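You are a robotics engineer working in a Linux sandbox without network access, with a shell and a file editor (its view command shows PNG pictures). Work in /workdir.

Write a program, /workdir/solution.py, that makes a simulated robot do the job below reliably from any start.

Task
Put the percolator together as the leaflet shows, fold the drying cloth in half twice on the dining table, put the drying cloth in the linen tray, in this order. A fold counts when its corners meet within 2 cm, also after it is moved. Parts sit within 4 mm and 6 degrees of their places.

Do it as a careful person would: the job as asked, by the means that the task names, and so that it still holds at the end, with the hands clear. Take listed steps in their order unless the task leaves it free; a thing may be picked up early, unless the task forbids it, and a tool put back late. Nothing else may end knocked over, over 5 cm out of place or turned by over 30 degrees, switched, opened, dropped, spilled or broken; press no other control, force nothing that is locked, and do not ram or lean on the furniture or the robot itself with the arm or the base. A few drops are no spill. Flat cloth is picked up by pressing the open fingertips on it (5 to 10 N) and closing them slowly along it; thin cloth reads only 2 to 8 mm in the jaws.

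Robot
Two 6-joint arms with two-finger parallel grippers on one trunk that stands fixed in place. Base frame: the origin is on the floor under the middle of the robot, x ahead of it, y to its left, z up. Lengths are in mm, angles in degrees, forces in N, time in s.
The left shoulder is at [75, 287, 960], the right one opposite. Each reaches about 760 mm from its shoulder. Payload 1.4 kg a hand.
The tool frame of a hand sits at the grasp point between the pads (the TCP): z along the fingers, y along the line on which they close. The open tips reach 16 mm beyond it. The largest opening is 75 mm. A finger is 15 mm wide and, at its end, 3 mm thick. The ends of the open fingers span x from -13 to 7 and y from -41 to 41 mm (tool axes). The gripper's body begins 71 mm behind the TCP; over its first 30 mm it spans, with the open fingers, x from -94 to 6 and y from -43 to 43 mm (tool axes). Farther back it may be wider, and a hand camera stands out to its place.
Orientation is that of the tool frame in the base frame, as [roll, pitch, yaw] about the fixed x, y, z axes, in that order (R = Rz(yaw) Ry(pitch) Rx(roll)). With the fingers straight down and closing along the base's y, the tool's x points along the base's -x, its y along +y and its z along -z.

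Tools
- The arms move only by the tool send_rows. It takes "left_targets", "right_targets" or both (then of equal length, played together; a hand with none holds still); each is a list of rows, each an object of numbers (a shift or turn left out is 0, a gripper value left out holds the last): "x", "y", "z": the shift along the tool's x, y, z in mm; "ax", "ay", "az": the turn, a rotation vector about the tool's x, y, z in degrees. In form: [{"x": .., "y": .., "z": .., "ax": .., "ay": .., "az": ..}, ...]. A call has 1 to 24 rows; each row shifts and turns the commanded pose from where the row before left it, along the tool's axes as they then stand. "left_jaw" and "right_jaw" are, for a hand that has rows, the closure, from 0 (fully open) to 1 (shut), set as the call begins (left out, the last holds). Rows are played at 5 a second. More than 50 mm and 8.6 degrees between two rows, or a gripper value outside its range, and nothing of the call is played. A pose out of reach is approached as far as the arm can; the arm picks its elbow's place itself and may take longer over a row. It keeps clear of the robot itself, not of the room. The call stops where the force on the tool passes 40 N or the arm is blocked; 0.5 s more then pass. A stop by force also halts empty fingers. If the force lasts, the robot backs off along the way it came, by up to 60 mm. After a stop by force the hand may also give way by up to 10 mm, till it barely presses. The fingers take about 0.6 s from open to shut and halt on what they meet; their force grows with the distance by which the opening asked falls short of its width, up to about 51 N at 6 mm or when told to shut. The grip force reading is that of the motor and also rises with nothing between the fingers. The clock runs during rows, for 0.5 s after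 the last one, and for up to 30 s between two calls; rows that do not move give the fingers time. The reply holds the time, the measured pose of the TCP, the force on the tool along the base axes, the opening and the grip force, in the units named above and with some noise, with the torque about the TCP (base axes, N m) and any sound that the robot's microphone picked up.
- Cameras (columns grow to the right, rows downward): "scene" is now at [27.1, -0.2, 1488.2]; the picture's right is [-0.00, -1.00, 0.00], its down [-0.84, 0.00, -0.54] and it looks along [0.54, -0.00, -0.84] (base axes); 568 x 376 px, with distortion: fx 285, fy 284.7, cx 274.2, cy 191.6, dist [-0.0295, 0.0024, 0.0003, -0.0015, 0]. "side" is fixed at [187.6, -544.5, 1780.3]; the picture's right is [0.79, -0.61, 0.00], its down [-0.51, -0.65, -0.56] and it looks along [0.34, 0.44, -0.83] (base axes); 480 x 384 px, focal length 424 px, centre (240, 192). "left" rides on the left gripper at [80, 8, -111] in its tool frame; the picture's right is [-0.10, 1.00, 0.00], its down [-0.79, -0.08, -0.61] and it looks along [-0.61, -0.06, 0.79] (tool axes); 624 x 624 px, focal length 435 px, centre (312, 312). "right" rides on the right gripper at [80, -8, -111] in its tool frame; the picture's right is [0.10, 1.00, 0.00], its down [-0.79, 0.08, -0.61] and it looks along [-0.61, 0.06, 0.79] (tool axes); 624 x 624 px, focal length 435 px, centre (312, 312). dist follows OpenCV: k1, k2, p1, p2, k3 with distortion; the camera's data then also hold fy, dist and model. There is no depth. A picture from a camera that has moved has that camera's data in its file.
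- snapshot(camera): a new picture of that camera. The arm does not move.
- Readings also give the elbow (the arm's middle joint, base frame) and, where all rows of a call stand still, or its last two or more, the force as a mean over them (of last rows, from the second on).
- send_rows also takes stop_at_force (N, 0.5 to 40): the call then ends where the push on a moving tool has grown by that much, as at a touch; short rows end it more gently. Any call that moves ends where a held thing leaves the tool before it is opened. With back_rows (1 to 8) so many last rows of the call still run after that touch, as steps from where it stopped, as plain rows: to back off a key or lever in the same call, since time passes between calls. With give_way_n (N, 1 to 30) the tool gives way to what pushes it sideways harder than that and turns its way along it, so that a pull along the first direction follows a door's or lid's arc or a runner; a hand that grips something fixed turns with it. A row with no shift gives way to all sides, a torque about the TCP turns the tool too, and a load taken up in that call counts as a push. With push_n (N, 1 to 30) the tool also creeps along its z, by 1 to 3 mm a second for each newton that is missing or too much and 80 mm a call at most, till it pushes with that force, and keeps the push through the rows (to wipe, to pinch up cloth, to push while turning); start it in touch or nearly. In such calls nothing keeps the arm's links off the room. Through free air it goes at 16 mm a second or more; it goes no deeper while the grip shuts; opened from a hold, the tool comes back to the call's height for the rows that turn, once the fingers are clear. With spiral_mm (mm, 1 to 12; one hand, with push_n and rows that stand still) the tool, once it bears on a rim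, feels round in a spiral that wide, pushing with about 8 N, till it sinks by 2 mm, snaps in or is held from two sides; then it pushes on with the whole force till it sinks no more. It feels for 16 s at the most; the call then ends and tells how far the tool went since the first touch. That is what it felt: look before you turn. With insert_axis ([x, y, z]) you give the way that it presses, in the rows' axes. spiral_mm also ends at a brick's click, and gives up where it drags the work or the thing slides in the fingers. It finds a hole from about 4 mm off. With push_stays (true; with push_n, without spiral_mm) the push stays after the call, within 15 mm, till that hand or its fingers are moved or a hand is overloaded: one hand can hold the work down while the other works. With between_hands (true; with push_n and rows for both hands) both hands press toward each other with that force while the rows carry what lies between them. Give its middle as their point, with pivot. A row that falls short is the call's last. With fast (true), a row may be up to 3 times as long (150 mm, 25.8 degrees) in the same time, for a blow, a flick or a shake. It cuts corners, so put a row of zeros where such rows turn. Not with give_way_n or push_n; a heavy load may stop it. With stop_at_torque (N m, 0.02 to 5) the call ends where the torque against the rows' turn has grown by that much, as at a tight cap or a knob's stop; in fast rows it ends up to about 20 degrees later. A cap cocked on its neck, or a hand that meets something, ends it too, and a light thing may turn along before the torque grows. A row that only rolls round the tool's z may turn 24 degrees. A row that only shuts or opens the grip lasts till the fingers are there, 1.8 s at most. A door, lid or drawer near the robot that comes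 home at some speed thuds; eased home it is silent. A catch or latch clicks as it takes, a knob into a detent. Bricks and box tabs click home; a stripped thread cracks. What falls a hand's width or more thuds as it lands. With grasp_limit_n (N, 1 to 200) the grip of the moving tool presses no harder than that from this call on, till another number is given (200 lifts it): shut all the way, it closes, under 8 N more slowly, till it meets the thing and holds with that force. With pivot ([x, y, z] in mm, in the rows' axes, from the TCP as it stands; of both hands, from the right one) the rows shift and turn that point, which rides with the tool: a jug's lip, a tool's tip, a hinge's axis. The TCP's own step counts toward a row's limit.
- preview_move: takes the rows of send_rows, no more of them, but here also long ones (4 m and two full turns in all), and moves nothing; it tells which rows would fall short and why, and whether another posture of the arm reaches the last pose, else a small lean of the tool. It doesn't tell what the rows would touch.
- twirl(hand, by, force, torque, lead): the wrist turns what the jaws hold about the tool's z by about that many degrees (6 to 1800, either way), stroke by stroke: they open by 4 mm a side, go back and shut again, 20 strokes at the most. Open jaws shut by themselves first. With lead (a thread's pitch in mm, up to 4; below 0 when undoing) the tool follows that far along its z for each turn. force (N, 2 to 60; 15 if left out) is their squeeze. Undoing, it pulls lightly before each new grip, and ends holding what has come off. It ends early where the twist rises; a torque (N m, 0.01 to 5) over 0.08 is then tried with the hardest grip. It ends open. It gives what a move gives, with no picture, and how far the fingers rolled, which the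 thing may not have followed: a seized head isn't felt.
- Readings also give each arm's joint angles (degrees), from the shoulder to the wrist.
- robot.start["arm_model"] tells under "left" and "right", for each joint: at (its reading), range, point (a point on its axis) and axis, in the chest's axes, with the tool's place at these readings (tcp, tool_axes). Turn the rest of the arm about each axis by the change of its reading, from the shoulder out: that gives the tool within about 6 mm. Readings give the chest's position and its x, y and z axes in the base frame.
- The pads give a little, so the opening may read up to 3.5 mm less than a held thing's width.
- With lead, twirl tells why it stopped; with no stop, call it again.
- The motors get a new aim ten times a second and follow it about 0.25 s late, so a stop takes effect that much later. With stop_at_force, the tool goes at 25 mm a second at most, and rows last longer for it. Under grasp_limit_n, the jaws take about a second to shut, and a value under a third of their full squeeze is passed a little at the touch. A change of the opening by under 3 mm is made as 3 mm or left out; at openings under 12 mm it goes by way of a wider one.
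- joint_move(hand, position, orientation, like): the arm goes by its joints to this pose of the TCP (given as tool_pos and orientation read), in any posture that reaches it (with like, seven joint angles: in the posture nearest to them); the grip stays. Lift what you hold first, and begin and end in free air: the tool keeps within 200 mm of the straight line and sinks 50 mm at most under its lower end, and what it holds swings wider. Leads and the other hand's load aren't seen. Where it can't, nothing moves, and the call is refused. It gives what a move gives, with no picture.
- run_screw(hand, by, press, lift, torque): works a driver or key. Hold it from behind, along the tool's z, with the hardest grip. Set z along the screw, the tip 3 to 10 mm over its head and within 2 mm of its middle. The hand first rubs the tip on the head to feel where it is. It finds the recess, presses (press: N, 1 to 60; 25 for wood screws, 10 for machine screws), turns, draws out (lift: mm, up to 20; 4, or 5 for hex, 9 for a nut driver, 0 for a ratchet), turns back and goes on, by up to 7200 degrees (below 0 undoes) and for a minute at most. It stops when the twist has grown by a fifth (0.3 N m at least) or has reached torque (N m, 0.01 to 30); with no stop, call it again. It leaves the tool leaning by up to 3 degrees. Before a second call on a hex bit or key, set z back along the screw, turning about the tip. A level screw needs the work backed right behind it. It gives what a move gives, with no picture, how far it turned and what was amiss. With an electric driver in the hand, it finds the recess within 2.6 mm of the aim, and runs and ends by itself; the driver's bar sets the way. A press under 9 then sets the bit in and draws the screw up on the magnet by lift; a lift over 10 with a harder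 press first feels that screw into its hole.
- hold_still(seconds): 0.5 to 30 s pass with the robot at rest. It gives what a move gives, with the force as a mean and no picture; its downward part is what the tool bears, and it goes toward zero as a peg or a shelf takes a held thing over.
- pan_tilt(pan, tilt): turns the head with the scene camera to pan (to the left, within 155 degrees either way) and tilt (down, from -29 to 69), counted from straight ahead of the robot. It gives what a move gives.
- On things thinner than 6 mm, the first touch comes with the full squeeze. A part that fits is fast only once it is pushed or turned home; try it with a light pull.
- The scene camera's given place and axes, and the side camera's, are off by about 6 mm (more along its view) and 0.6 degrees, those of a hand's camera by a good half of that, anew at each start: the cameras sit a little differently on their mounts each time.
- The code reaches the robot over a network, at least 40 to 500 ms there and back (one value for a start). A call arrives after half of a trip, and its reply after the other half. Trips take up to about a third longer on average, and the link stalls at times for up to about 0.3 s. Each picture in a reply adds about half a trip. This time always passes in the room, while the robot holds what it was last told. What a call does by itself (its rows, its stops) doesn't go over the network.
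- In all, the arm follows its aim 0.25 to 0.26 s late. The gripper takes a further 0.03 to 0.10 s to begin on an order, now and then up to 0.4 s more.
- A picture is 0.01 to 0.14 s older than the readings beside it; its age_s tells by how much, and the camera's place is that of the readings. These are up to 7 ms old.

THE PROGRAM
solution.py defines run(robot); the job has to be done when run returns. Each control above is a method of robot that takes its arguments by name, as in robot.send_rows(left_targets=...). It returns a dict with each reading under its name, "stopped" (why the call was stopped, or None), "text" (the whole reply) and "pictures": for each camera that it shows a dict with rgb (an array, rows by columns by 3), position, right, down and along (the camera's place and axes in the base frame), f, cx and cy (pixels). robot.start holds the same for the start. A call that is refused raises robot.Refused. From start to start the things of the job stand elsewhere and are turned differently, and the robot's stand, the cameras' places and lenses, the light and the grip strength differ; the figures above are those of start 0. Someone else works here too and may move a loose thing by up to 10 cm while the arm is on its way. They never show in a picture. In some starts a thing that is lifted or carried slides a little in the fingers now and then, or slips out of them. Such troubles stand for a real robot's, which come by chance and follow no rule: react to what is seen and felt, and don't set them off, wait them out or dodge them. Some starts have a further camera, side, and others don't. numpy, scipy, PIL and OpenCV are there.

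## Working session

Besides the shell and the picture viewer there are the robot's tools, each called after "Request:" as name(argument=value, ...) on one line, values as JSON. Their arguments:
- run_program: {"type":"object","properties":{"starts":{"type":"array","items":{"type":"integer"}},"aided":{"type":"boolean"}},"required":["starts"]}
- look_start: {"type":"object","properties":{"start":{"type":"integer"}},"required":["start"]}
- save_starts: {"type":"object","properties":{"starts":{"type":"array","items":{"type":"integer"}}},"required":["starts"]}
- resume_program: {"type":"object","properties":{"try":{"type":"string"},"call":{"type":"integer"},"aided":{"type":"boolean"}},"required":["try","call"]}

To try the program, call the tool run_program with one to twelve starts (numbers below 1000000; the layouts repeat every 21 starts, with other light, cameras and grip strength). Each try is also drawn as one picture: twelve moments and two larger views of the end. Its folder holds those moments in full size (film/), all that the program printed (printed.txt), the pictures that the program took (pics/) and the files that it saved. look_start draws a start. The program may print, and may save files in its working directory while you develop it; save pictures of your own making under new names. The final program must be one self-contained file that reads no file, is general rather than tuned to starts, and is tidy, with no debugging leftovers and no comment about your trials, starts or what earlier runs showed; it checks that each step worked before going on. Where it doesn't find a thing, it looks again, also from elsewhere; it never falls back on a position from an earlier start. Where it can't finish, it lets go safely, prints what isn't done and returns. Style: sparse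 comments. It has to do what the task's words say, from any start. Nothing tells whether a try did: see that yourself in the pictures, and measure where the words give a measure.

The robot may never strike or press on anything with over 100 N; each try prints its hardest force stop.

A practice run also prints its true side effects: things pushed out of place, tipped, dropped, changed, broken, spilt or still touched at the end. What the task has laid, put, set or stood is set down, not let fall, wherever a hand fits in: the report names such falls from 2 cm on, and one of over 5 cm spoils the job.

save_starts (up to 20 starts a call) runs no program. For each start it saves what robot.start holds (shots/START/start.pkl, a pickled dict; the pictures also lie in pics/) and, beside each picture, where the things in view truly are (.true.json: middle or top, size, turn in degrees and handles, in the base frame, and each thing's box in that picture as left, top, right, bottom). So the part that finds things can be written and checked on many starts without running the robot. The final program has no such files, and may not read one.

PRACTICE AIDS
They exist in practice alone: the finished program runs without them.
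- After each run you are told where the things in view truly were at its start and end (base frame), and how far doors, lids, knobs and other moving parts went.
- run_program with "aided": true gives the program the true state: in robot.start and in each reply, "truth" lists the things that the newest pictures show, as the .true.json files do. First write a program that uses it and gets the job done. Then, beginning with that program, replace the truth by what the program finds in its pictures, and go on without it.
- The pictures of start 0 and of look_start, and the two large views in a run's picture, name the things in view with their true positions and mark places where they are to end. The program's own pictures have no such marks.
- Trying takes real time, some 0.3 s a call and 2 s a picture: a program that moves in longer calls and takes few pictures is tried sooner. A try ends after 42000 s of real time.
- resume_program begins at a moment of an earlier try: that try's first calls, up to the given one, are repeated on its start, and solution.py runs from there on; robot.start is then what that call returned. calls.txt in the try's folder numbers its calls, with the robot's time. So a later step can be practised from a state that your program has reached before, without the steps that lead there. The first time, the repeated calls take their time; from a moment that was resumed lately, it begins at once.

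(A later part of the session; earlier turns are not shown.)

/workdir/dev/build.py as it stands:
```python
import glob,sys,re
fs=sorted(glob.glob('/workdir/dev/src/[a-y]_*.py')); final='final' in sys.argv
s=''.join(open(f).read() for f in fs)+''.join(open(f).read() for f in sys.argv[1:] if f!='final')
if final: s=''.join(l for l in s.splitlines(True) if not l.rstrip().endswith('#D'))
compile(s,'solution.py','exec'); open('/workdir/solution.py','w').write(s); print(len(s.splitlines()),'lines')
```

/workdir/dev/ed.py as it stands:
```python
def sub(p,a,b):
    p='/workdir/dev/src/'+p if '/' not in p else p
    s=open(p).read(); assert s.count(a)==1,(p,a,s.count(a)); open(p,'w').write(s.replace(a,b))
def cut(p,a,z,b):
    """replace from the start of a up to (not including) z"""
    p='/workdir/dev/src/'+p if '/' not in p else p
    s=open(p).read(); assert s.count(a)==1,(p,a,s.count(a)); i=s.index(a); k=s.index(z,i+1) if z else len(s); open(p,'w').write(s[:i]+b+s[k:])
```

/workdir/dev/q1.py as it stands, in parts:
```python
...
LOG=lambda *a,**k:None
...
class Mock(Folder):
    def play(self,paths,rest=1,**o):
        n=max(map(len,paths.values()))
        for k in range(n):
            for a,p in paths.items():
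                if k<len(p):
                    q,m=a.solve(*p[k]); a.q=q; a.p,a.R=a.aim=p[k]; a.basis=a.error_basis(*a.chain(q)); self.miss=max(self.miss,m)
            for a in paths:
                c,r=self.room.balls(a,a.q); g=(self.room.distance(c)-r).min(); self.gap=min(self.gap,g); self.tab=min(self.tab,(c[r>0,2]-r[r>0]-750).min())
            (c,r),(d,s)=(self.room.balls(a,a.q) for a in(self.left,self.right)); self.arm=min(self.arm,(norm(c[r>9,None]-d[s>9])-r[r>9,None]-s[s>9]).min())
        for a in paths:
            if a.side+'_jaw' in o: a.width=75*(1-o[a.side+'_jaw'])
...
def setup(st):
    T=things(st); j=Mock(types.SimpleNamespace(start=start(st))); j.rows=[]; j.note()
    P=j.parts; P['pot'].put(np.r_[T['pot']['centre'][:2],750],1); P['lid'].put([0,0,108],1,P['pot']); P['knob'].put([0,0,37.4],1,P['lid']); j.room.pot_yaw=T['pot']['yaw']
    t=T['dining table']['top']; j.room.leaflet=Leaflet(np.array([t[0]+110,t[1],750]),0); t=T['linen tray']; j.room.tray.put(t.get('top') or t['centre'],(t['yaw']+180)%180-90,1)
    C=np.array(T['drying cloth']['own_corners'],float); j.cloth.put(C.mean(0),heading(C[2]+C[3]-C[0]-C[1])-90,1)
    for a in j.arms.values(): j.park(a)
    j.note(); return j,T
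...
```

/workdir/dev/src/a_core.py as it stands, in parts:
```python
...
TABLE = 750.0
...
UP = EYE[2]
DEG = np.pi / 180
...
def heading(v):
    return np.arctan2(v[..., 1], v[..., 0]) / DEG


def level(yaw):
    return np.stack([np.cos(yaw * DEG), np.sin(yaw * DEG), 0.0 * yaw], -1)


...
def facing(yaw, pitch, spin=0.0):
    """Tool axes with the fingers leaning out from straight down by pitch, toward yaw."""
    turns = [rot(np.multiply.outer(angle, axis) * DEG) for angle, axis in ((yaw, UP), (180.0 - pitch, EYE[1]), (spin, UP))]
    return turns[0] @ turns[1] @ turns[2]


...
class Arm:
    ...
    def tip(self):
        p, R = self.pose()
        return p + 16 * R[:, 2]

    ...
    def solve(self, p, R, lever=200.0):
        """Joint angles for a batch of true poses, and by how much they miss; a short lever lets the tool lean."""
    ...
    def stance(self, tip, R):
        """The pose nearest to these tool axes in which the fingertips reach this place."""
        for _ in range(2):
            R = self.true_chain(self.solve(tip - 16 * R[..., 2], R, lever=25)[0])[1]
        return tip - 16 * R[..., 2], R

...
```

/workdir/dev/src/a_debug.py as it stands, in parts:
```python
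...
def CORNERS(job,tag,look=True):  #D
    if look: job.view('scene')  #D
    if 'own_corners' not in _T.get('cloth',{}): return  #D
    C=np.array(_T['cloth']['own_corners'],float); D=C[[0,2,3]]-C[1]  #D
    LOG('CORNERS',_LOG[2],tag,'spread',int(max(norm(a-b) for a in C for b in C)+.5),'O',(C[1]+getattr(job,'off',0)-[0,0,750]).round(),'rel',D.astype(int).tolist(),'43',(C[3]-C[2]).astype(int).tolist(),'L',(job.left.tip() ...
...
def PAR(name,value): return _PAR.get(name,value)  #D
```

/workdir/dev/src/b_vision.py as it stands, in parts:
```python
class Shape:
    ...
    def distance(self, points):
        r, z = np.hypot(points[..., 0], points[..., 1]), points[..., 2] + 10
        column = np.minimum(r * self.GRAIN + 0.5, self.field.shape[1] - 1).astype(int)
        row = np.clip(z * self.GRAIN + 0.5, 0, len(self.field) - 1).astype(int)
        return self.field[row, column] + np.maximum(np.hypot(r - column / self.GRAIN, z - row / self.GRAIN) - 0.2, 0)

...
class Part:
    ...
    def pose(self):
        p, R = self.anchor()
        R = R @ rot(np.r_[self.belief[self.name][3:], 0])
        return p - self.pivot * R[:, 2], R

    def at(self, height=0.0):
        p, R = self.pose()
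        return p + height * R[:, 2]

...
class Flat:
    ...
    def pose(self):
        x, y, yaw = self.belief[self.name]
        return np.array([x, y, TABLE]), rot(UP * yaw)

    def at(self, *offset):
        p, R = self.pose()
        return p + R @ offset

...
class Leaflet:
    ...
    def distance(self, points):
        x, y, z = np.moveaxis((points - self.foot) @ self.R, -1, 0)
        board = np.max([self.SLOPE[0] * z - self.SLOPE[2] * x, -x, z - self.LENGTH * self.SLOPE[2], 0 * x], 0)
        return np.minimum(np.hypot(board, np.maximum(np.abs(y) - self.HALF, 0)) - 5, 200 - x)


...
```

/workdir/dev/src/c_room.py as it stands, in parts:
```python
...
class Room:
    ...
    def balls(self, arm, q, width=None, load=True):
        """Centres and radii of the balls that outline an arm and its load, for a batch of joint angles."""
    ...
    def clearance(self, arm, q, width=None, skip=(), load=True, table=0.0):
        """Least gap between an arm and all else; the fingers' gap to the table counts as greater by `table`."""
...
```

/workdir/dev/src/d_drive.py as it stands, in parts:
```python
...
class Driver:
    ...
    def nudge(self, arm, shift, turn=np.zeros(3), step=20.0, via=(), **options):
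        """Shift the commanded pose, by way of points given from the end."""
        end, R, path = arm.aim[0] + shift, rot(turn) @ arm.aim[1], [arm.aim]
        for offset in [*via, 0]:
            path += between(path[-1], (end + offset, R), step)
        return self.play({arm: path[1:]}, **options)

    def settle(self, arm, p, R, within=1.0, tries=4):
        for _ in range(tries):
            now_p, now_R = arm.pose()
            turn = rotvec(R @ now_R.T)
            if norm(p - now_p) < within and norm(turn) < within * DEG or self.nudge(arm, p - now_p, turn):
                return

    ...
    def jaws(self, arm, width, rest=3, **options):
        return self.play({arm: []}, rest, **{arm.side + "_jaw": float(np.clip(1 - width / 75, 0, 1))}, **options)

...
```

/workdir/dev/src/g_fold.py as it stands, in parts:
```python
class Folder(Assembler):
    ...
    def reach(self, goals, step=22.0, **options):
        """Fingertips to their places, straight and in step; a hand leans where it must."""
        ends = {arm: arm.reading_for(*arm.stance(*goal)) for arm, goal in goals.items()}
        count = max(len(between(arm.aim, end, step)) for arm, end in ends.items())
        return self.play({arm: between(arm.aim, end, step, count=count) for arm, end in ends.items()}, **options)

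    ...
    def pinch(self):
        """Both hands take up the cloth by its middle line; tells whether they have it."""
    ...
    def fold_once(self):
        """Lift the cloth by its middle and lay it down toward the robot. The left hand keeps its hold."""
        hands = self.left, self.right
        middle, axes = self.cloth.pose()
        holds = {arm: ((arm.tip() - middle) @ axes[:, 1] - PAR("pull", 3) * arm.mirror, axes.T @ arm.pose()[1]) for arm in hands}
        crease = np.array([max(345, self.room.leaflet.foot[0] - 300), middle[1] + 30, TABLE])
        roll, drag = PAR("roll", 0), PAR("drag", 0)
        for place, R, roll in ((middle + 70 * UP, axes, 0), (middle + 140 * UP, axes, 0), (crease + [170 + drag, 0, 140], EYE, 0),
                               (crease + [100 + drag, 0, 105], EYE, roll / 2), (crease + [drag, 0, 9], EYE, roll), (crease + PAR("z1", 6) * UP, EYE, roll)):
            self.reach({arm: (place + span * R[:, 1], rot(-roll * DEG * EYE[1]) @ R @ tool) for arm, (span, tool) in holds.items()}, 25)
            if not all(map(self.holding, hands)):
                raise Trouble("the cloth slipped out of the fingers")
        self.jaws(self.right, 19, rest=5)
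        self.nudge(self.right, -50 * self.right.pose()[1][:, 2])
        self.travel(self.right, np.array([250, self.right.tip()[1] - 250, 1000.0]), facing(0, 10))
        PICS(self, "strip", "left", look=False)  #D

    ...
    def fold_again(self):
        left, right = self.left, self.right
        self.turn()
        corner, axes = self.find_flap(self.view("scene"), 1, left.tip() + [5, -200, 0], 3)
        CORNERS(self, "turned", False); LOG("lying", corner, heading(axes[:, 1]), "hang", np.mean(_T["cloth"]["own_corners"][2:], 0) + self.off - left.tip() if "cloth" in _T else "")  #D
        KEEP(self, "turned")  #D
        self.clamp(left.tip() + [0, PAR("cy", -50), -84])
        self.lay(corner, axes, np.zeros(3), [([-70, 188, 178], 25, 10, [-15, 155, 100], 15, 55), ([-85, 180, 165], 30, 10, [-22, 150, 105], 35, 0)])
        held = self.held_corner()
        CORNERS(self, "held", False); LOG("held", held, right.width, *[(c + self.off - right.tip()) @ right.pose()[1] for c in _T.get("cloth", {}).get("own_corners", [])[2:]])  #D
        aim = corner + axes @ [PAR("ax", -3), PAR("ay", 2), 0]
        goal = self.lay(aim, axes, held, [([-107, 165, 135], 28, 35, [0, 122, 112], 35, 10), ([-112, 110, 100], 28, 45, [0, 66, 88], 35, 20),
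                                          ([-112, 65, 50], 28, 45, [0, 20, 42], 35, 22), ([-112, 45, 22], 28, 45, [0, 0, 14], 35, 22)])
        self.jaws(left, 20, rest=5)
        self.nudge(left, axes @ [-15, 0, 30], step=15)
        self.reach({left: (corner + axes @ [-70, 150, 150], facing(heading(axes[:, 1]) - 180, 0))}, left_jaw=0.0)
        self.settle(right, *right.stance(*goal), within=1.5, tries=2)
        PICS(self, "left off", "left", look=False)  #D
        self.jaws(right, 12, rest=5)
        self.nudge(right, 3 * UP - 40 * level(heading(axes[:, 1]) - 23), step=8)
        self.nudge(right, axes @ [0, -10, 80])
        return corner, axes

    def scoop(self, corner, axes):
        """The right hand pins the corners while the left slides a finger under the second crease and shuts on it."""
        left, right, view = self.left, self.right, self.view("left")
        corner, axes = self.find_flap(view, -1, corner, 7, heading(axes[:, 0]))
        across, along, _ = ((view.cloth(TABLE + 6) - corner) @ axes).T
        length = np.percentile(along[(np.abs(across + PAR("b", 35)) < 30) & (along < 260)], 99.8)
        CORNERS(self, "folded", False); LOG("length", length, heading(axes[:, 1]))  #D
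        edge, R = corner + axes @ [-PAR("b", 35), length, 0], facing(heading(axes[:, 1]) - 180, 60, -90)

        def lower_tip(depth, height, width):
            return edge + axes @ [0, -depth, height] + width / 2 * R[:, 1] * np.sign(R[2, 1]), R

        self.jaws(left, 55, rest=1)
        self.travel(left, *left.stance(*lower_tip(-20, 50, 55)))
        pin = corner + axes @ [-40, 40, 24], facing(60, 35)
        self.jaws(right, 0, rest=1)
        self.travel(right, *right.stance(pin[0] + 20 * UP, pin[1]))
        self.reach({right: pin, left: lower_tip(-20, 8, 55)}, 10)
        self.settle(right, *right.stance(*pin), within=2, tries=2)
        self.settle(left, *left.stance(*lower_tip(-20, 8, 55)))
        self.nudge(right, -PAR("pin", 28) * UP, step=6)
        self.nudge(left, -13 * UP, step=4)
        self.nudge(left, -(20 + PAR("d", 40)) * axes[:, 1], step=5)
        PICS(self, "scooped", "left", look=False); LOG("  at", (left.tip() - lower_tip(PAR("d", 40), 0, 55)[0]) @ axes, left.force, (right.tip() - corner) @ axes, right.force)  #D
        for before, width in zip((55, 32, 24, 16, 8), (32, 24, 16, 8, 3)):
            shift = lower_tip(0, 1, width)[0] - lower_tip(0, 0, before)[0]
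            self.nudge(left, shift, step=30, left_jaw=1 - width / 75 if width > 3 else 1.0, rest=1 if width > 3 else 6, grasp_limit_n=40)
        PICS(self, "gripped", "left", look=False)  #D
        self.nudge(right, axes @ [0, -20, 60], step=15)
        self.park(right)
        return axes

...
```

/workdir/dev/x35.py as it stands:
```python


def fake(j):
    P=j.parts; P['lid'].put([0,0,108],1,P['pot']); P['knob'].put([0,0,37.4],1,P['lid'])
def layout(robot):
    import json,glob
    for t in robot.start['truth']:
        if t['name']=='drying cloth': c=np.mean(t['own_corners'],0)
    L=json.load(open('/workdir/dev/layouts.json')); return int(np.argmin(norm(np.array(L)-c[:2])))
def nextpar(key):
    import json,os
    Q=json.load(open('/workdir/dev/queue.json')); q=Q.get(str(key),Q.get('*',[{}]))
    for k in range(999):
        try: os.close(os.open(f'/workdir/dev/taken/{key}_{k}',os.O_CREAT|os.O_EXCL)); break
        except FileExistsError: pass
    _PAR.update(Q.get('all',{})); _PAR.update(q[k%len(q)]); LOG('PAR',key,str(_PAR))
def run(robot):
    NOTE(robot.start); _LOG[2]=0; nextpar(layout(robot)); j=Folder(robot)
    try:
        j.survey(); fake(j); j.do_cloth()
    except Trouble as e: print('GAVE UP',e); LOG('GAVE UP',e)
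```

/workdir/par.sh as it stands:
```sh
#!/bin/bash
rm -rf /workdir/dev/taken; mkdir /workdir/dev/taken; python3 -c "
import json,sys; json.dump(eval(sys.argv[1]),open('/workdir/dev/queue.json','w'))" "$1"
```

```bash
cd /workdir/dev; cat > q4.py <<'E'
# scoop clearance against heading / pitch
from q1 import *
for st in (4,9,14,17,19,20,6,2,13):
    j,T=setup(st); j.pinch(); j.fold_once(); O,A=j.fold_again(); L=j.left; out=[]
    for pitch,dy,sw,b in ((60,0,0,35),(60,-20,0,35),(60,-40,0,35),(55,0,0,35),(50,0,0,35),(60,0,0,70),(60,0,15,35),(60,0,-15,35)):
        R=facing(heading(A[:,1])-180+sw,pitch,-90); t=O+A@[-b,196+20+dy,0]+27.5*R[:,1]*np.sign(R[2,1]); q,m=L.solve(t-16*R[:,2],R); c,r=j.room.balls(L,q,55); g=j.room.distance(c)-r; k=g.argmin()
        out.append(f'{g[k]:.0f}'+(f'!{m:.0f}' if m>1 else '')+(str(((c[k]-t)@R).round())+str(r[k]) if not out else ''))
    print(st,'O',O[:2].round(),'tray',j.belief['tray'][:2].round(),round(j.belief['tray'][2]/DEG),*out)
E
python3 q4.py | grep -v pinch; python3 q1.py 13 6 | grep -v "pinch "
```

```text
4 O [435. -11.] tray [436. 393.] -15 -13[-94.  53. -79.]0.0 -3 11 -9 -3 -10 -16 -5
9 O [435. -11.] tray [528. 390.] 11 -14[-31.  53. -73.]0.0 -4 4 -9 -3 -14 -16 -16
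14 O [435. -54.] tray [466. 351.] 8 -10[  5.  53. -85.]0.0 4 14 -6 1 -13 -13 -7
17 O [471.  -6.] tray [508. 390.] -6 -10[-63.  53. -85.]0.0 4 13 -5 1 -10 -16 -6!5
19 O [ 471. -119.] tray [527. 277.] -5 -10[-94.  53. -85.]0.0 6 14 -3 1 -9 -16 -6
20 O [471. -65.] tray [539. 365.] 24 -10[-31.  53. -85.]0.0 -0 11 -5 1 -10 -13 -13
6 O [471. -15.] tray [556. 380.] -6 -9[-94.  53. -85.]0.0 6 15 -3 1 -7 -16 -3!3
2 O [435. -15.] tray [417. 411.] -9 2[-86.  36. -92.]10.0 13 24 7 11 5 -10 11
13 O [ 435. -135.] tray [467. 276.] -6 -0[-86.  36. -92.]10.0 11 21 4 8 1 -13 4
13 [434. -84. 750.] leaf [631. -70. 750.] tray [467. 276.  -0.] pot [ 439. -365.  750.]
     pinched miss 0 gap 4 table 47 arms 86 devL 0 devR 0
     strip miss 0 gap 22 table 69 arms 89 devL 3 devR 0
     turned miss 0 gap 53 table 110 arms 381 devL 0 devR 0
     held miss 0 gap 47 table 65 arms 55 devL 0 devR 2
     left off miss 0 gap 11 table 35 arms 39 devL 0 devR 5
     folded miss 18 gap 13 table 36 arms 76 devL 0 devR 0
     scooped miss 0 gap -4 table 24 arms 79 devL 0 devR 0
     gripped miss 0 gap 15 table 6 arms 125 devL 0 devR 0
     hang miss 0 gap 31 table 32 arms 141 devL 0 devR 0
     RESULT miss 0 gap -11 table 65 arms 473 devL 0 devR 0
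6 [472.  36. 750.] leaf [681.  30. 750.] tray [556. 380.  -0.] pot [ 487. -236.  750.]
     pinched miss 0 gap -9 table 39 arms 75 devL 0 devR 0
     strip miss 0 gap 10 table 63 arms 72 devL 1 devR 16
     turned miss 0 gap 47 table 111 arms 399 devL 0 devR 0
     held miss 0 gap 23 table 65 arms 52 devL 0 devR 0
     left off miss 0 gap 42 table 37 arms 39 devL 0 devR 0
     folded miss 0 gap 5 table 38 arms 92 devL 0 devR 0
     scooped miss 0 gap -9 table 24 arms 96 devL 0 devR 0
     gripped miss 0 gap 6 table 6 arms 125 devL 0 devR 0
     hang miss 0 gap 26 table 32 arms 141 devL 0 devR 0
     RESULT miss 0 gap -11 table 65 arms 596 devL 4 devR 0
```

```bash
cd /workdir/dev; python3 - <<'E'
from ed import *
f='g_fold.py'
sub(f,'middle[1] + 30, TABLE])','np.clip(self.parts["pot"].at()[1] + 309, middle[1] - 10, middle[1] + 45), TABLE])')
sub(f,'''        self.nudge(right, 3 * UP - 40 * level(heading(axes[:, 1]) - 23), step=8)
        self.nudge(right, axes @ [0, -10, 80])
''','''        self.nudge(right, 3 * UP - 36 * level(heading(axes[:, 1]) - 23), step=8)
        self.reach({right: (right.tip() + 30 * UP, right.pose()[1])})
        self.reach({right: (corner + axes @ [-40, -10, 90], facing(60, 50, -45))})
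''')
cut(f,'        edge, R = corner + axes @','        self.jaws(left, 55, rest=1)','''        edge, yaw = corner + axes @ [-PAR("b", 35), length, 0], heading(axes[:, 1]) - 180

        def lower_tip(depth, height, pitch=60, width=55):
            R = facing(yaw, pitch, -90)
            return edge + axes @ [0, -depth, height] + width / 2 * R[:, 1] * np.sign(R[2, 1]), R

        for pitch in (60, 55, 50, 45):
            if self.room.clearance(left, left.solve(*left.stance(*lower_tip(-12, 0, pitch)))[0], 55, table=20) > 4:
                break
        LOG("scoop pitch", pitch)  #D
''')
sub(f,'lower_tip(-20, 50, 55)','lower_tip(-12, 50, pitch)')
sub(f,'left: lower_tip(-20, 8, 55)}','left: lower_tip(-12, 8, pitch)}')
sub(f,'left.stance(*lower_tip(-20, 8, 55))','left.stance(*lower_tip(-12, 8, pitch))')
sub(f,'''        self.nudge(left, -13 * UP, step=4)
        self.nudge(left, -(20 + PAR("d", 40)) * axes[:, 1], step=5)
''','''        self.reach({left: lower_tip(-12, -5, pitch)}, 4)
        self.reach({left: lower_tip(PAR("d", 40), -5)}, 5)
''')
sub(f,'lower_tip(PAR("d", 40), 0, 55)[0]','lower_tip(PAR("d", 40), 0)[0]')
sub(f,'lower_tip(0, 1, width)[0] - lower_tip(0, 0, before)[0]','lower_tip(0, 1, 60, width)[0] - lower_tip(0, 0, 60, before)[0]')
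sub(f,'''        self.settle(left, *left.stance(*lower_tip(-12, 8, pitch)))
''','')
sub('/workdir/dev/q1.py','''                c,r=self.room.balls(a,a.q); g=(self.room.distance(c)-r).min();''','''                c,r=self.room.balls(a,a.q); g=(self.room.distance(c,[self.room.tray] if self.rows and self.rows[-1][0]=='hang' else [])-r).min();''')
E
P="dict(roll=25,drag=20)" python3 q1.py 4 6 9 13 14 16 19 20 | grep -v "pinch " | awk '$1~/^[0-9]/ || $3>3 || $5<5 || $(NF)>8 || $(NF-2)>8'; ../par.sh "{'*':[{},dict(roll=25,drag=20)]}"; python3 build.py x35.py 2>/dev/null || (cd ..; python3 dev/build.py dev/x35.py)
```

```text
4 [455.  40. 750.] leaf [631.  30. 750.] tray [436. 393.  -0.] pot [ 443. -278.  750.]
     left off miss 0 gap 11 table 37 arms 39 devL 0 devR 0
6 [472.  36. 750.] leaf [681.  30. 750.] tray [556. 380.  -0.] pot [ 487. -236.  750.]
     pinched miss 0 gap -9 table 39 arms 75 devL 0 devR 0
     strip miss 0 gap 10 table 49 arms 63 devL 4 devR 20
     left off miss 0 gap 41 table 37 arms 39 devL 0 devR 0
     gripped miss 0 gap -0 table 6 arms 125 devL 0 devR 0
9 [448.  40. 750.] leaf [631.  30. 750.] tray [528. 390.   0.] pot [ 454. -232.  750.]
     pinched miss 0 gap -6 table 43 arms 69 devL 0 devR 0
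     strip miss 0 gap 13 table 49 arms 58 devL 0 devR 14
     left off miss 0 gap 11 table 37 arms 39 devL 0 devR 0
     scooped miss 0 gap -2 table 24 arms 59 devL 0 devR 0
     gripped miss 0 gap -12 table 6 arms 125 devL 0 devR 0
13 [434. -84. 750.] leaf [631. -70. 750.] tray [467. 276.  -0.] pot [ 439. -365.  750.]
     pinched miss 0 gap 4 table 47 arms 86 devL 0 devR 0
     left off miss 0 gap 11 table 35 arms 39 devL 0 devR 5
     folded miss 12 gap 12 table 36 arms 56 devL 0 devR 4
14 [408.  -3. 750.] leaf [631. -20. 750.] tray [466. 351.   0.] pot [ 443. -269.  750.]
     strip miss 0 gap 1 table 49 arms 62 devL 0 devR 11
     left off miss 0 gap 11 table 37 arms 39 devL 0 devR 0
     scooped miss 0 gap -2 table 24 arms 59 devL 0 devR 0
     gripped miss 0 gap -8 table 6 arms 125 devL 0 devR 0
16 [502. -28. 750.] leaf [681. -20. 750.] tray [510. 322.  -0.] pot [ 496. -295.  750.]
     pinched miss 0 gap -7 table 36 arms 90 devL 0 devR 0
     strip miss 0 gap 12 table 49 arms 71 devL 5 devR 14
     left off miss 0 gap 43 table 37 arms 39 devL 0 devR 0
     folded miss 4 gap 18 table 38 arms 56 devL 0 devR 1
     scooped miss 0 gap 3 table 24 arms 59 devL 0 devR 0
     gripped miss 0 gap -3 table 6 arms 125 devL 0 devR 0
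19 [455. -68. 750.] leaf [681. -70. 750.] tray [527. 277.  -0.] pot [ 526. -344.  750.]
     pinched miss 0 gap 1 table 48 arms 117 devL 0 devR 0
     strip miss 0 gap 13 table 57 arms 117 devL 5 devR 10
     left off miss 0 gap 43 table 36 arms 39 devL 0 devR 4
     folded miss 11 gap 33 table 36 arms 56 devL 0 devR 3
     scooped miss 0 gap -0 table 24 arms 59 devL 0 devR 0
     gripped miss 0 gap 2 table 6 arms 125 devL 0 devR 0
20 [472. -14. 750.] leaf [681. -20. 750.] tray [539. 365.   0.] pot [ 496. -326.  750.]
     strip miss 0 gap 14 table 64 arms 113 devL 6 devR 10
     left off miss 0 gap 42 table 36 arms 39 devL 0 devR 2
     folded miss 10 gap 18 table 37 arms 56 devL 0 devR 3
1803 lines
```

```bash
cd /workdir/dev; python3 - <<'E'
from ed import *
f='g_fold.py'
sub(f,'lower_tip(0, 1, 60, width)[0]','lower_tip(0, PAR("rise", 0.55) * (before - width), 60, width)[0]')
sub(f,'right.tip() + 30 * UP','right.tip() + 20 * UP')
E
P="dict(roll=25,drag=20)" python3 q1.py 9 13 14 19 | grep -E "^[0-9]|scoop|gripped|folded"; cd ..; python3 dev/build.py dev/x35.py
```

```text
9 [448.  40. 750.] leaf [631.  30. 750.] tray [528. 390.   0.] pot [ 454. -232.  750.]
     folded miss 0 gap 14 table 38 arms 56 devL 0 devR 0
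     scooped miss 0 gap -2 table 24 arms 59 devL 0 devR 0
     gripped miss 0 gap 5 table 26 arms 122 devL 0 devR 0
13 [434. -84. 750.] leaf [631. -70. 750.] tray [467. 276.  -0.] pot [ 439. -365.  750.]
     folded miss 12 gap 8 table 36 arms 56 devL 0 devR 4
     scooped miss 0 gap 5 table 24 arms 58 devL 0 devR 0
     gripped miss 0 gap 29 table 26 arms 123 devL 0 devR 0
14 [408.  -3. 750.] leaf [631. -20. 750.] tray [466. 351.   0.] pot [ 443. -269.  750.]
     folded miss 0 gap 11 table 38 arms 56 devL 0 devR 0
     scooped miss 0 gap -2 table 24 arms 59 devL 0 devR 0
     gripped miss 0 gap 12 table 26 arms 123 devL 0 devR 0
19 [455. -68. 750.] leaf [681. -70. 750.] tray [527. 277.  -0.] pot [ 526. -344.  750.]
     folded miss 11 gap 31 table 36 arms 56 devL 0 devR 3
     scooped miss 0 gap -0 table 24 arms 59 devL 0 devR 0
     gripped miss 0 gap 17 table 26 arms 123 devL 0 devR 0
1803 lines
```

Request:
run_program(starts=[11,32,13,34,16,37], aided=true)

```text
start 11: the program ran to its end; ended at 231 s after 118 calls; force stops 0; side effects: none; picture: runs/095_start11/film.png
truly, at the start (base frame, mm): coffee pot middle [409.0, -320.0, 807.0], turned 5.0 degrees; pump stem middle [387.0, -435.0, 815.0], turned -87.0 degrees; copper spring middle [530.0, -322.0, 760.0], turned -108.0 degrees; coffee filter cup middle [260.0, -467.0, 770.0], turned -25.0 degrees; spreader plate middle [255.0, -256.0, 757.0], turned -78.0 degrees; coffee pot lid middle [578.0, -406.0, 773.0], turned -170.0 degrees; amber knob middle [251.0, -361.0, 765.0], turned -64.0 degrees; drying cloth middle [401.0, -11.0, 751.0], its own corners [[270.0, -227.0, 751.0], [551.0, -206.0, 751.0], [525.0, 196.0, 751.0], [245.0, 174.0, 751.0]], 100% lying open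; dining table top [471.0, -20.0, 750.0], turned -90.0 degrees; linen tray top [441.0, 362.0, 757.0], turned -91.0 degrees; linen tray middle [441.0, 362.0, 765.0], turned -91.0 degrees
truly, at the end (base frame, mm): coffee pot middle [409.0, -320.0, 807.0], turned 5.0 degrees; pump stem middle [387.0, -435.0, 815.0], turned -87.0 degrees; copper spring middle [530.0, -322.0, 760.0], turned -108.0 degrees; coffee filter cup middle [260.0, -467.0, 770.0], turned -25.0 degrees; spreader plate middle [255.0, -256.0, 757.0], turned -78.0 degrees; coffee pot lid middle [578.0, -406.0, 773.0], turned -170.0 degrees; amber knob middle [251.0, -361.0, 765.0], turned -64.0 degrees; drying cloth middle [433.0, 364.0, 769.0], its own corners [[518.0, 429.0, 758.0], [517.0, 439.0, 759.0], [531.0, 421.0, 758.0], [511.0, 435.0, 762.0]], 25% lying open; dining table top [471.0, -20.0, 750.0], turned -90.0 degrees; linen tray top [441.0, 362.0, 757.0], turned -91.0 degrees; linen tray middle [441.0, 362.0, 765.0], turned -91.0 degrees

start 32: the program ran to its end; ended at 213 s after 114 calls; force stops 0; side effects: none; picture: runs/095_start32/film.png
truly, at the start (base frame, mm): coffee pot middle [409.0, -320.0, 807.0], turned 5.0 degrees; pump stem middle [387.0, -435.0, 815.0], turned -87.0 degrees; copper spring middle [530.0, -322.0, 760.0], turned -108.0 degrees; coffee filter cup middle [260.0, -467.0, 770.0], turned -25.0 degrees; spreader plate middle [255.0, -256.0, 757.0], turned -78.0 degrees; coffee pot lid middle [578.0, -406.0, 773.0], turned -170.0 degrees; amber knob middle [251.0, -361.0, 765.0], turned -64.0 degrees; drying cloth middle [401.0, -11.0, 751.0], its own corners [[270.0, -227.0, 751.0], [551.0, -206.0, 751.0], [525.0, 196.0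, 751.0], [245.0, 174.0, 751.0]], 100% lying open; dining table top [471.0, -20.0, 750.0], turned -90.0 degrees; linen tray top [441.0, 362.0, 757.0], turned -91.0 degrees; linen tray middle [441.0, 362.0, 765.0], turned -91.0 degrees
truly, at the end (base frame, mm): coffee pot middle [409.0, -320.0, 807.0], turned 6.0 degrees; pump stem middle [387.0, -435.0, 815.0], turned -87.0 degrees; copper spring middle [530.0, -322.0, 760.0], turned -108.0 degrees; coffee filter cup middle [260.0, -467.0, 770.0], turned -25.0 degrees; spreader plate middle [255.0, -256.0, 757.0], turned -78.0 degrees; coffee pot lid middle [578.0, -406.0, 773.0], turned -170.0 degrees; amber knob middle [251.0, -361.0, 765.0], turned -64.0 degrees; drying cloth middle [422.0, 355.0, 762.0], its own corners [[500.0, 442.0, 758.0], [496.0, 441.0, 760.0], [499.0, 433.0, 762.0], [511.0, 430.0, 762.0]], 28% lying open; dining table top [471.0, -20.0, 750.0], turned -90.0 degrees; linen tray top [441.0, 362.0, 757.0], turned -91.0 degrees; linen tray middle [441.0, 362.0, 765.0], turned -91.0 degrees

start 13: the program ran to its end; ended at 274 s after 150 calls; force stops 0; side effects: none; picture: runs/095_start13/film.png
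truly, at the start (base frame, mm): coffee pot middle [439.0, -365.0, 807.0], turned 0.0 degrees; pump stem middle [422.0, -497.0, 815.0], turned -149.0 degrees; copper spring middle [591.0, -331.0, 760.0], turned -139.0 degrees; coffee filter cup middle [297.0, -524.0, 770.0], turned -81.0 degrees; spreader plate middle [298.0, -348.0, 757.0], turned -81.0 degrees; coffee pot lid middle [688.0, -450.0, 773.0], turned 131.0 degrees; amber knob middle [305.0, -447.0, 765.0], turned 81.0 degrees; drying cloth middle [438.0, -80.0, 751.0], its own corners [[284.0, -280.0, 751.0], [564.0, -290.0, 751.0], [586.0, 112.0, 751.0], [304.0, 122.0, 751.0]], 100% lying open; dining table top [521.0, -70.0, 750.0], turned -90.0 degrees; linen tray top [467.0, 276.0, 757.0], turned -96.0 degrees; linen tray middle [467.0, 276.0, 765.0], turned -96.0 degrees
truly, at the end (base frame, mm): coffee pot middle [439.0, -365.0, 807.0], turned 0.0 degrees; pump stem middle [422.0, -497.0, 815.0], turned -149.0 degrees; copper spring middle [591.0, -331.0, 760.0], turned -139.0 degrees; coffee filter cup middle [297.0, -524.0, 770.0], turned -81.0 degrees; spreader plate middle [298.0, -348.0, 757.0], turned -81.0 degrees; coffee pot lid middle [688.0, -450.0, 773.0], turned 131.0 degrees; amber knob middle [305.0, -447.0, 765.0], turned 81.0 degrees; drying cloth middle [477.0, 267.0, 766.0], its own corners [[559.0, 341.0, 758.0], [573.0, 322.0, 758.0], [582.0, 315.0, 758.0], [559.0, 327.0, 763.0]], 26% lying open; dining table top [521.0, -70.0, 750.0], turned -90.0 degrees; linen tray top [467.0, 276.0, 757.0], turned -96.0 degrees; linen tray middle [467.0, 276.0, 765.0], turned -96.0 degrees

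start 34: the program ran to its end; ended at 209 s after 118 calls; force stops 0; side effects: none; picture: runs/095_start34/film.png
truly, at the start (base frame, mm): coffee pot middle [439.0, -365.0, 807.0], turned 0.0 degrees; pump stem middle [422.0, -497.0, 815.0], turned -149.0 degrees; copper spring middle [591.0, -331.0, 760.0], turned -139.0 degrees; coffee filter cup middle [297.0, -524.0, 770.0], turned -81.0 degrees; spreader plate middle [298.0, -348.0, 757.0], turned -81.0 degrees; coffee pot lid middle [688.0, -450.0, 773.0], turned 131.0 degrees; amber knob middle [305.0, -447.0, 765.0], turned 81.0 degrees; drying cloth middle [438.0, -80.0, 751.0], its own corners [[284.0, -280.0, 751.0], [564.0, -290.0, 751.0], [586.0, 112.0, 751.0], [304.0, 122.0, 751.0]], 100% lying open; dining table top [521.0, -70.0, 750.0], turned -90.0 degrees; linen tray top [467.0, 276.0, 757.0], turned -96.0 degrees; linen tray middle [467.0, 276.0, 765.0], turned -96.0 degrees
truly, at the end (base frame, mm): coffee pot middle [439.0, -365.0, 807.0], turned 0.0 degrees; pump stem middle [422.0, -497.0, 815.0], turned -149.0 degrees; copper spring middle [591.0, -331.0, 760.0], turned -139.0 degrees; coffee filter cup middle [297.0, -524.0, 770.0], turned -81.0 degrees; spreader plate middle [298.0, -348.0, 757.0], turned -81.0 degrees; coffee pot lid middle [688.0, -450.0, 773.0], turned 131.0 degrees; amber knob middle [305.0, -447.0, 765.0], turned 81.0 degrees; drying cloth middle [460.0, 281.0, 768.0], its own corners [[549.0, 338.0, 758.0], [547.0, 343.0, 759.0], [557.0, 344.0, 758.0], [547.0, 346.0, 763.0]], 25% lying open; dining table top [521.0, -70.0, 750.0], turned -90.0 degrees; linen tray top [467.0, 276.0, 757.0], turned -96.0 degrees; linen tray middle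 [467.0, 276.0, 765.0], turned -96.0 degrees

start 16: the program ran to its end; ended at 257 s after 153 calls; force stops 0; side effects: none; picture: runs/095_start16/film.png
truly, at the start (base frame, mm): coffee pot middle [496.0, -295.0, 807.0], turned 9.0 degrees; pump stem middle [468.0, -444.0, 815.0], turned -78.0 degrees; copper spring middle [665.0, -277.0, 760.0], turned 85.0 degrees; coffee filter cup middle [365.0, -463.0, 770.0], turned -82.0 degrees; spreader plate middle [346.0, -265.0, 757.0], turned -80.0 degrees; coffee pot lid middle [767.0, -355.0, 773.0], turned -67.0 degrees; amber knob middle [342.0, -349.0, 765.0], turned 96.0 degrees; drying cloth middle [505.0, -23.0, 751.0], its own corners [[378.0, -241.0, 751.0], [657.0, -215.0, 751.0], [626.0, 186.0, 751.0], [346.0, 160.0, 751.0]], 100% lying open; dining table top [571.0, -20.0, 750.0], turned -90.0 degrees; linen tray top [510.0, 322.0, 757.0], turned -92.0 degrees; linen tray middle [510.0, 322.0, 765.0], turned -92.0 degrees
truly, at the end (base frame, mm): coffee pot middle [496.0, -295.0, 807.0], turned 9.0 degrees; pump stem middle [468.0, -444.0, 815.0], turned -78.0 degrees; copper spring middle [665.0, -277.0, 760.0], turned 85.0 degrees; coffee filter cup middle [365.0, -463.0, 770.0], turned -82.0 degrees; spreader plate middle [346.0, -265.0, 757.0], turned -80.0 degrees; coffee pot lid middle [767.0, -355.0, 773.0], turned -67.0 degrees; amber knob middle [342.0, -349.0, 765.0], turned 96.0 degrees; drying cloth middle [499.0, 296.0, 769.0], its own corners [[598.0, 360.0, 758.0], [593.0, 360.0, 760.0], [605.0, 328.0, 761.0], [574.0, 378.0, 759.0]], 26% lying open; dining table top [571.0, -20.0, 750.0], turned -90.0 degrees; linen tray top [510.0, 322.0, 757.0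], turned -92.0 degrees; linen tray middle [510.0, 322.0, 765.0], turned -92.0 degrees

start 37: the program ran to its end; ended at 214 s after 118 calls; force stops 0; side effects: none; picture: runs/095_start37/film.png
truly, at the start (base frame, mm): coffee pot middle [496.0, -295.0, 807.0], turned 9.0 degrees; pump stem middle [468.0, -444.0, 815.0], turned -78.0 degrees; copper spring middle [665.0, -277.0, 760.0], turned 85.0 degrees; coffee filter cup middle [365.0, -463.0, 770.0], turned -82.0 degrees; spreader plate middle [346.0, -265.0, 757.0], turned -80.0 degrees; coffee pot lid middle [767.0, -355.0, 773.0], turned -67.0 degrees; amber knob middle [342.0, -349.0, 765.0], turned 96.0 degrees; drying cloth middle [505.0, -23.0, 751.0], its own corners [[378.0, -241.0, 751.0], [657.0, -215.0, 751.0], [626.0, 186.0, 751.0], [346.0, 160.0, 751.0]], 100% lying open; dining table top [571.0, -20.0, 750.0], turned -90.0 degrees; linen tray top [510.0, 322.0, 757.0], turned -92.0 degrees
truly, at the end (base frame, mm): coffee pot middle [496.0, -295.0, 807.0], turned 9.0 degrees; pump stem middle [468.0, -444.0, 815.0], turned -78.0 degrees; copper spring middle [665.0, -277.0, 760.0], turned 85.0 degrees; coffee filter cup middle [365.0, -463.0, 770.0], turned -82.0 degrees; spreader plate middle [346.0, -265.0, 757.0], turned -80.0 degrees; coffee pot lid middle [767.0, -355.0, 773.0], turned -67.0 degrees; amber knob middle [342.0, -349.0, 765.0], turned 96.0 degrees; drying cloth middle [502.0, 309.0, 769.0], its own corners [[611.0, 370.0, 759.0], [569.0, 389.0, 758.0], [564.0, 382.0, 761.0], [571.0, 386.0, 762.0]], 23% lying open; dining table top [571.0, -20.0, 750.0], turned -90.0 degrees; linen tray top [510.0, 322.0, 757.0], turned -92.0 degrees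; linen tray middle [510.0, 322.0, 765.0], turned -92.0 degrees
```

```bash
cd /workdir; cat > cl.sh <<'E'
#!/bin/bash
# cloth log of the given run dirs; X = extra pattern
for d in "$@"; do echo "== $d"; grep -E "^PAR|^CORNERS|GAVE|STOP|SHORT|TROUBLE|${X:-zzzz}" runs/$d/log.txt | grep -vE "${V:-zzzz}" | sed -E 's/^CORNERS //; s/  */ /g; s/\. / /g; s/\.\]/]/g; s/\[ /[/g; s/, / /g' | sed -E "${S:-s/ L \[.*//}" | cut -c1-${W:-150}; done
E
chmod +x cl.sh; X="^pinch |^pressed|^pinched|^held|^lying|^length|  at |^in tray" ./cl.sh 095_start{11,32,13,34,16,37}
```

```text
== 095_start11
PAR 11 {}
pinch left 156.0 0.0 -5.0 38.99 2.5
pinch right 156.0 0.0 -5.0 19.42 2.5
pressed [3.01 -1.82 -0.93] 7.9 tilt -0.3 [3.28 1.48 0.12] 9.4 tilt -0.5
pinched [7.87 -6.19 -0.96] 2.1 [2.61 -0.63 -0.22] 2.1
47 pinched spread 472 O [530 -210 1] rel [[-237 -19 0] [-22 401 0] [-258 382 0]] 43 [-236 -19 0]
57 strip spread 405 O [467 -208 3] rel [[-6 -5 -2] [-1 400 -1] [-8 394 -2]] 43 [-7 -6 -1]
63 turned spread 145 O [438 -97 3] rel [[-6 -5 -2] [-18 113 81] [-11 104 83]] 43 [7 -9 2]
lying [438.22 -96.78 750 ] 85.42 hang [-7.04 -92.2 -94.83]
72 held spread 187 O [437 -93 3] rel [[-5 -9 -2] [6 117 131] [3 116 137]] 43 [-3 -1 6]
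held [26 0 -33.5] 2.6 [26.76 6.11 -28.92] [25.76 1.73 -34 ]
82 left off spread 33 O [436 -96 3] rel [[-5 -9 -2] [-1 6 24] [0 1 29]] 43 [1 -5 5]
87 folded spread 13 O [420 -116 3] rel [[-7 -8 -2] [4 -1 1] [5 -6 3]] 43 [1 -5 2]
length 185.91 79.67
97 scooped spread 14 O [429 -110 3] rel [[-7 -8 -2] [4 0 1] [6 -6 3]] 43 [2 -6 2]
 at [3.23 1.47 1.76] [1.6 -0.1 -0.3] [-32.9 45.34 7.09] [-1.7 -1.8 5.1]
103 gripped spread 16 O [429 -110 3] rel [[-7 -8 -2] [4 -1 1] [8 -4 3]] 43 [4 -3 2]
108 hang spread 35 O [462 -74 115] rel [[-4 7 -13] [-12 -9 -8] [0 -13 15]] 43 [12 -4 23]
118 RESULT spread 25 O [516 439 9] rel [[1 -10 -1] [14 -18 -1] [-6 -4 3]] 43 [-20 14 4]
in tray [77.38 66.02 9.25] 798.0
== 095_start32
PAR 11 {'roll': 25 'drag': 20}
pinch left 156.0 0.0 -5.0 37.15 2.5
pinch right 148.0 0.0 0.0 15.08 2.4
pressed [2.35 -2.98 -2.13] 11.5 tilt -0.3 [-0.2 0.22 -0.16] 10.6 tilt -0.1
pinched [8.27 -9.54 -1.48] 2.0 [3.76 -0.36 -0.28] 2.0
45 pinched spread 469 O [544 -209 1] rel [[-237 -18 0] [-22 399 0] [-255 383 0]] 43 [-233 -16 0]
55 strip spread 407 O [465 -215 3] rel [[-3 -8 -2] [1 399 -1] [3 394 -2]] 43 [2 -5 -1]
61 turned spread 147 O [438 -107 3] rel [[-3 -8 -2] [-16 113 80] [-15 105 82]] 43 [1 -8 2]
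lying [435.4 -109.43 750 ] 87.65 hang [-4.61 -91.96 -96.09]
69 held spread 194 O [438 -105 3] rel [[-3 -9 -2] [-2 119 131] [-4 118 145]] 43 [-2 -1 14]
held [27.5 0 -34.5] 2.5 [24.02 6.54 -26.98] [25.57 -4.77 -35.38]
78 left off spread 41 O [438 -105 3] rel [[-3 -9 -2] [-9 5 23] [-6 4 37]] 43 [3 -1 14]
83 folded spread 11 O [435 -109 3] rel [[-3 -9 -2] [-5 1 1] [-2 -7 3]] 43 [3 -8 2]
length 186.12 86.3
93 scooped spread 12 O [446 -100 3] rel [[-3 -10 -2] [-5 1 1] [-2 -7 2]] 43 [3 -8 1]
 at [4.55 1.98 1.47] [0.2 0.5 0.5] [-32.13 47.05 6.88] [-1.7 -0.3 5.6]
STOP stopped in row 2 (left hand): the held thing left the tool; the commanded pose is now the measured one
99 gripped spread 13 O [448 -98 3] rel [[-2 -10 -2] [-4 2 1] [1 -3 3]] 43 [5 -5 2]
104 hang spread 32 O [465 -54 124] rel [[-6 14 -17] [-10 -4 3] [-7 -13 1]] 43 [3 -9 -2]
114 RESULT spread 19 O [498 440 10] rel [[4 1 -2] [3 -8 2] [15 -11 2]] 43 [12 -3 0]
in tray [62.62 75.49 10.5 ] 782.0
== 095_start13
PAR 13 {'roll': 25 'drag': 20}
pinch left 156.0 -5.0 0.0 43.21 4.0
pinch right 156.0 0.0 -10.0 18.67 5.0
pressed [1.61 -2.02 -1.97] 10.0 tilt -0.3 [3.08 0.23 2.36] 10.1 tilt -0.5
pinched [8.41 -9.69 -1.71] 2.1 [3.29 -2.47 2.09] 0.0
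51 pinched spread 472 O [571 -290 1] rel [[-241 -6 0] [-1 400 0] [-236 396 0]] 43 [-235 -4 0]
pinch left 156.0 -5.0 0.0 44.58 4.0
pinch right 156.0 0.0 -10.0 11.69 6.56
pressed [0.98 -2.36 -0.67] 11.2 tilt 0.1 [2.6 -0.28 3.24] 11.7 tilt -0.6
pinched [3.65 -8.3 -0.65] 2.3 [2.84 -3.83 2.84] 2.1
78 pinched spread 461 O [558 -295 1] rel [[-236 3 0] [-6 402 0] [-207 403 0]] 43 [-201 1 0]
88 strip spread 403 O [475 -246 3] rel [[-4 -6 -2] [-18 397 0] [-23 391 -2]] 43 [-5 -6 -2]
94 turned spread 162 O [448 -139 3] rel [[-5 -5 -2] [-43 114 101] [3 117 97]] 43 [46 3 -4]
lying [449.2 -137.18 750 ] 93.34 hang [-8.03 -83.6 -78.69]
103 held spread 196 O [448 -138 3] rel [[-4 -5 -2] [-38 120 139] [-32 134 133]] 43 [6 14 -6]
held [6.5 0 -2 ] 2.6 [2.36 3.45 -43.87] [2.29 1.68 -27.59]
113 left off spread 49 O [460 -150 4] rel [[-5 -5 -3] [-33 -19 31] [-26 -6 23]] 43 [7 13 -8]
SHORT right hand out of reach approached as far as the arm can: row 5 (row 5: joint 6 at its end (1 is at the shoulder); short by 9.0 mm and 1.0 degre
118 folded spread 34 O [449 -170 3] rel [[-5 -4 -2] [-23 -25 -2] [-9 -10 2]] 43 [14 15 4]
length 200.66 82.37
128 scooped spread 33 O [461 -161 3] rel [[-5 -4 -2] [-21 -26 -2] [-8 -10 2]] 43 [13 16 4]
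 at [2.15 0.67 1.97] [1.8 -0.4 0.3] [-29.42 47.02 8.68] [-2.6 -1.8 7.4]
134 gripped spread 34 O [461 -160 3] rel [[-5 -5 -2] [-21 -27 -2] [-8 -11 2]] 43 [13 16 4]
140 hang spread 51 O [478 -106 88] rel [[2 13 -12] [-8 -19 -7] [-7 -18 27]] 43 [1 1 34]
150 RESULT spread 35 O [577 322 8] rel [[-14 19 0] [9 -7 0] [-14 5 5]] 43 [-23 12 5]
in tray [94.43 62.29 9.25] 792.0
== 095_start34
PAR 13 {}
pinch left 156.0 -5.0 0.0 44.24 4.0
pinch right 156.0 0.0 -10.0 20.22 5.0
pressed [1.38 -1.36 -1.48] 10.4 tilt -0.4 [1.34 -0.23 2.17] 9.9 tilt -0.3
pinched [4.06 -6.96 -1.6 ] 2.1 [2.19 -3.22 2.06] 2.1
48 pinched spread 473 O [545 -296 1] rel [[-236 7 0] [26 401 0] [-210 409 0]] 43 [-236 8 0]
58 strip spread 409 O [476 -258 3] rel [[-6 -10 -2] [-4 399 0] [-5 392 -2]] 43 [-1 -7 -2]
64 turned spread 152 O [452 -151 3] rel [[-6 -10 -2] [-28 118 77] [-23 117 76]] 43 [5 -1 -1]
lying [453.14 -148.65 750 ] 91.26 hang [-9.47 -83.23 -101.44]
73 held spread 193 O [451 -150 3] rel [[-5 -10 -2] [0 128 129] [0 131 129]] 43 [0 3 0]
held [26 0 -16.5] 2.8 [27.35 2.96 -21.69] [26.29 1.42 -19.34]
82 left off spread 25 O [451 -151 3] rel [[-5 -10 -2] [-8 -2 19] [-5 0 21]] 43 [3 2 2]
SHORT right hand out of reach approached as far as the arm can: row 5 (row 5: joint 6 at its end (1 is at the shoulder); short by 9.0 mm and 0.0 degre
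87 folded spread 12 O [438 -178 3] rel [[-7 -10 -2] [-3 -6 0] [2 -4 2]] 43 [5 2 2]
length 186.92 81.91
96 scooped spread 12 O [448 -172 3] rel [[-7 -10 -2] [-3 -6 0] [2 -4 2]] 43 [5 2 2]
 at [3 0.76 1.81] [-1.8 0.8 1.1] [-33.31 44.44 8.49] [-1.2 -1.4 5.9]
102 gripped spread 15 O [448 -172 3] rel [[-6 -10 -2] [-2 -6 0] [4 0 3]] 43 [6 6 3]
108 hang spread 34 O [478 -125 121] rel [[-7 9 -14] [-3 -7 -5] [1 -13 11]] 43 [4 -6 16]
118 RESULT spread 11 O [550 340 9] rel [[2 -5 -1] [10 1 -1] [0 3 4]] 43 [-10 2 5]
in tray [73.46 70.77 9.5 ] 801.0
== 095_start16
PAR 16 {}
pinch left 156.0 0.0 0.0 34.37 0.0
pinch right 148.0 0.0 -10.0 12.38 7.4
pressed [3.17 -1.67 -3.42] 10.9 tilt -0.3 [3.68 -0.01 1.05] 9.1 tilt -1.0
pinched [10.27 -7.55 -3.1 ] 2.1 [1.68 -3.79 0.15] 0.0
50 pinched spread 474 O [663 -223 2] rel [[-250 -36 -1] [-53 395 -1] [-285 364 -1]] 43 [-232 -31 0]
pinch left 156.0 0.0 0.0 30.08 0.0
pinch right 156.0 0.0 -10.0 14.48 5.0
pressed [1.69 -1.47 -1.52] 9.9 tilt -0.3 [0.78 -2.2 1.11] 11.8 tilt -0.6
pinched [5.94 -5.93 -1.9 ] 2.1 [4.3 -3.69 0.79] 2.1
78 pinched spread 471 O [653 -219 1] rel [[-233 -34 0] [-46 398 0] [-279 366 0]] 43 [-233 -32 0]
88 strip spread 405 O [503 -191 3] rel [[-1 -5 -2] [-3 400 0] [-8 395 -2]] 43 [-5 -5 -2]
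94 turned spread 150 O [471 -82 3] rel [[-2 -5 -2] [-12 123 76] [-7 116 76]] 43 [5 -7 0]
lying [470.75 -83.19 750 ] 85.76 hang [-1.85 -81.9 -102.92]
106 held spread 195 O [471 -79 3] rel [[-2 -8 -2] [10 127 124] [8 128 137]] 43 [-2 1 13]
held [30 0 -23] 2.5 [24.05 11.42 -14.08] [24.79 -0.03 -20.58]
116 left off spread 29 O [471 -79 3] rel [[-2 -8 -2] [-6 7 14] [-5 4 24]] 43 [1 -3 10]
121 folded spread 14 O [453 -107 3] rel [[-3 -7 -2] [-1 7 1] [-1 1 3]] 43 [0 -6 2]
length 186.98 77.35
132 scooped spread 15 O [461 -102 3] rel [[-2 -7 -2] [-1 7 2] [-1 1 7]] 43 [0 -6 5]
 at [6.68 5.95 0.1 ] [3.8 2.6 1.9] [-34.14 46.19 8.45] [-1.3 -0.6 4.2]
138 gripped spread 15 O [461 -101 3] rel [[-2 -8 -2] [-1 6 2] [0 1 7]] 43 [1 -5 5]
143 hang spread 62 O [484 -57 100] rel [[-1 0 -27] [-36 -18 -9] [3 -16 33]] 43 [39 2 42]
153 RESULT spread 59 O [596 353 10] rel [[5 0 -2] [12 -32 1] [-19 18 -1]] 43 [-31 50 -2]
in tray [89.37 50.74 9.5 ] 791.0
== 095_start37
PAR 16 {'roll': 25 'drag': 20}
pinch left 156.0 0.0 0.0 35.33 0.0
pinch right 156.0 0.0 -10.0 16.43 5.0
pressed [3.45 -1.57 -2.9 ] 9.2 tilt -0.4 [1.34 -0.07 0.64] 9.9 tilt -0.4
pinched [6.47 -6.35 -2.84] 2.0 [3.68 -3.6 -0.1 ] 2.0
47 pinched spread 473 O [655 -218 1] rel [[-237 -25 0] [-31 401 0] [-266 378 0]] 43 [-235 -23 0]
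57 strip spread 405 O [495 -189 3] rel [[0 -6 -2] [-5 399 0] [-4 394 -2]] 43 [1 -5 -2]
63 turned spread 154 O [461 -79 3] rel [[-1 -6 -2] [-10 128 73] [-6 114 76]] 43 [4 -14 3]
lying [459.53 -80.1 750 ] 86.72 hang [-2.52 -80.09 -102.17]
72 held spread 200 O [461 -77 3] rel [[0 -8 -2] [9 131 124] [3 129 144]] 43 [-6 -2 20]
held [31.5 0 -26.5] 2.6 [26.11 8.97 -11.19] [25.85 -6.77 -25.06]
82 left off spread 35 O [462 -79 3] rel [[-1 -8 -2] [-6 16 13] [-7 9 28]] 43 [-1 -7 15]
87 folded spread 23 O [442 -110 3] rel [[-2 -7 -2] [1 16 1] [1 2 1]] 43 [0 -14 0]
length 184.7 76.24
97 scooped spread 24 O [452 -103 3] rel [[-2 -8 -2] [0 16 1] [0 2 3]] 43 [0 -14 2]
 at [8.1 4.38 0.03] [2 0.5 0.5] [-33.37 46.92 7.62] [-1.9 -1.1 5.3]
103 gripped spread 24 O [452 -103 3] rel [[-2 -8 -2] [0 16 2] [1 2 3]] 43 [1 -14 1]
108 hang spread 78 O [481 -64 124] rel [[-9 10 -57] [-10 -1 20] [-8 -12 11]] 43 [2 -11 -9]
118 RESULT spread 49 O [571 386 8] rel [[42 -19 1] [-5 -7 3] [2 -3 4]] 43 [7 4 1]
in tray [71.89 60.95 10 ] 807.0
```

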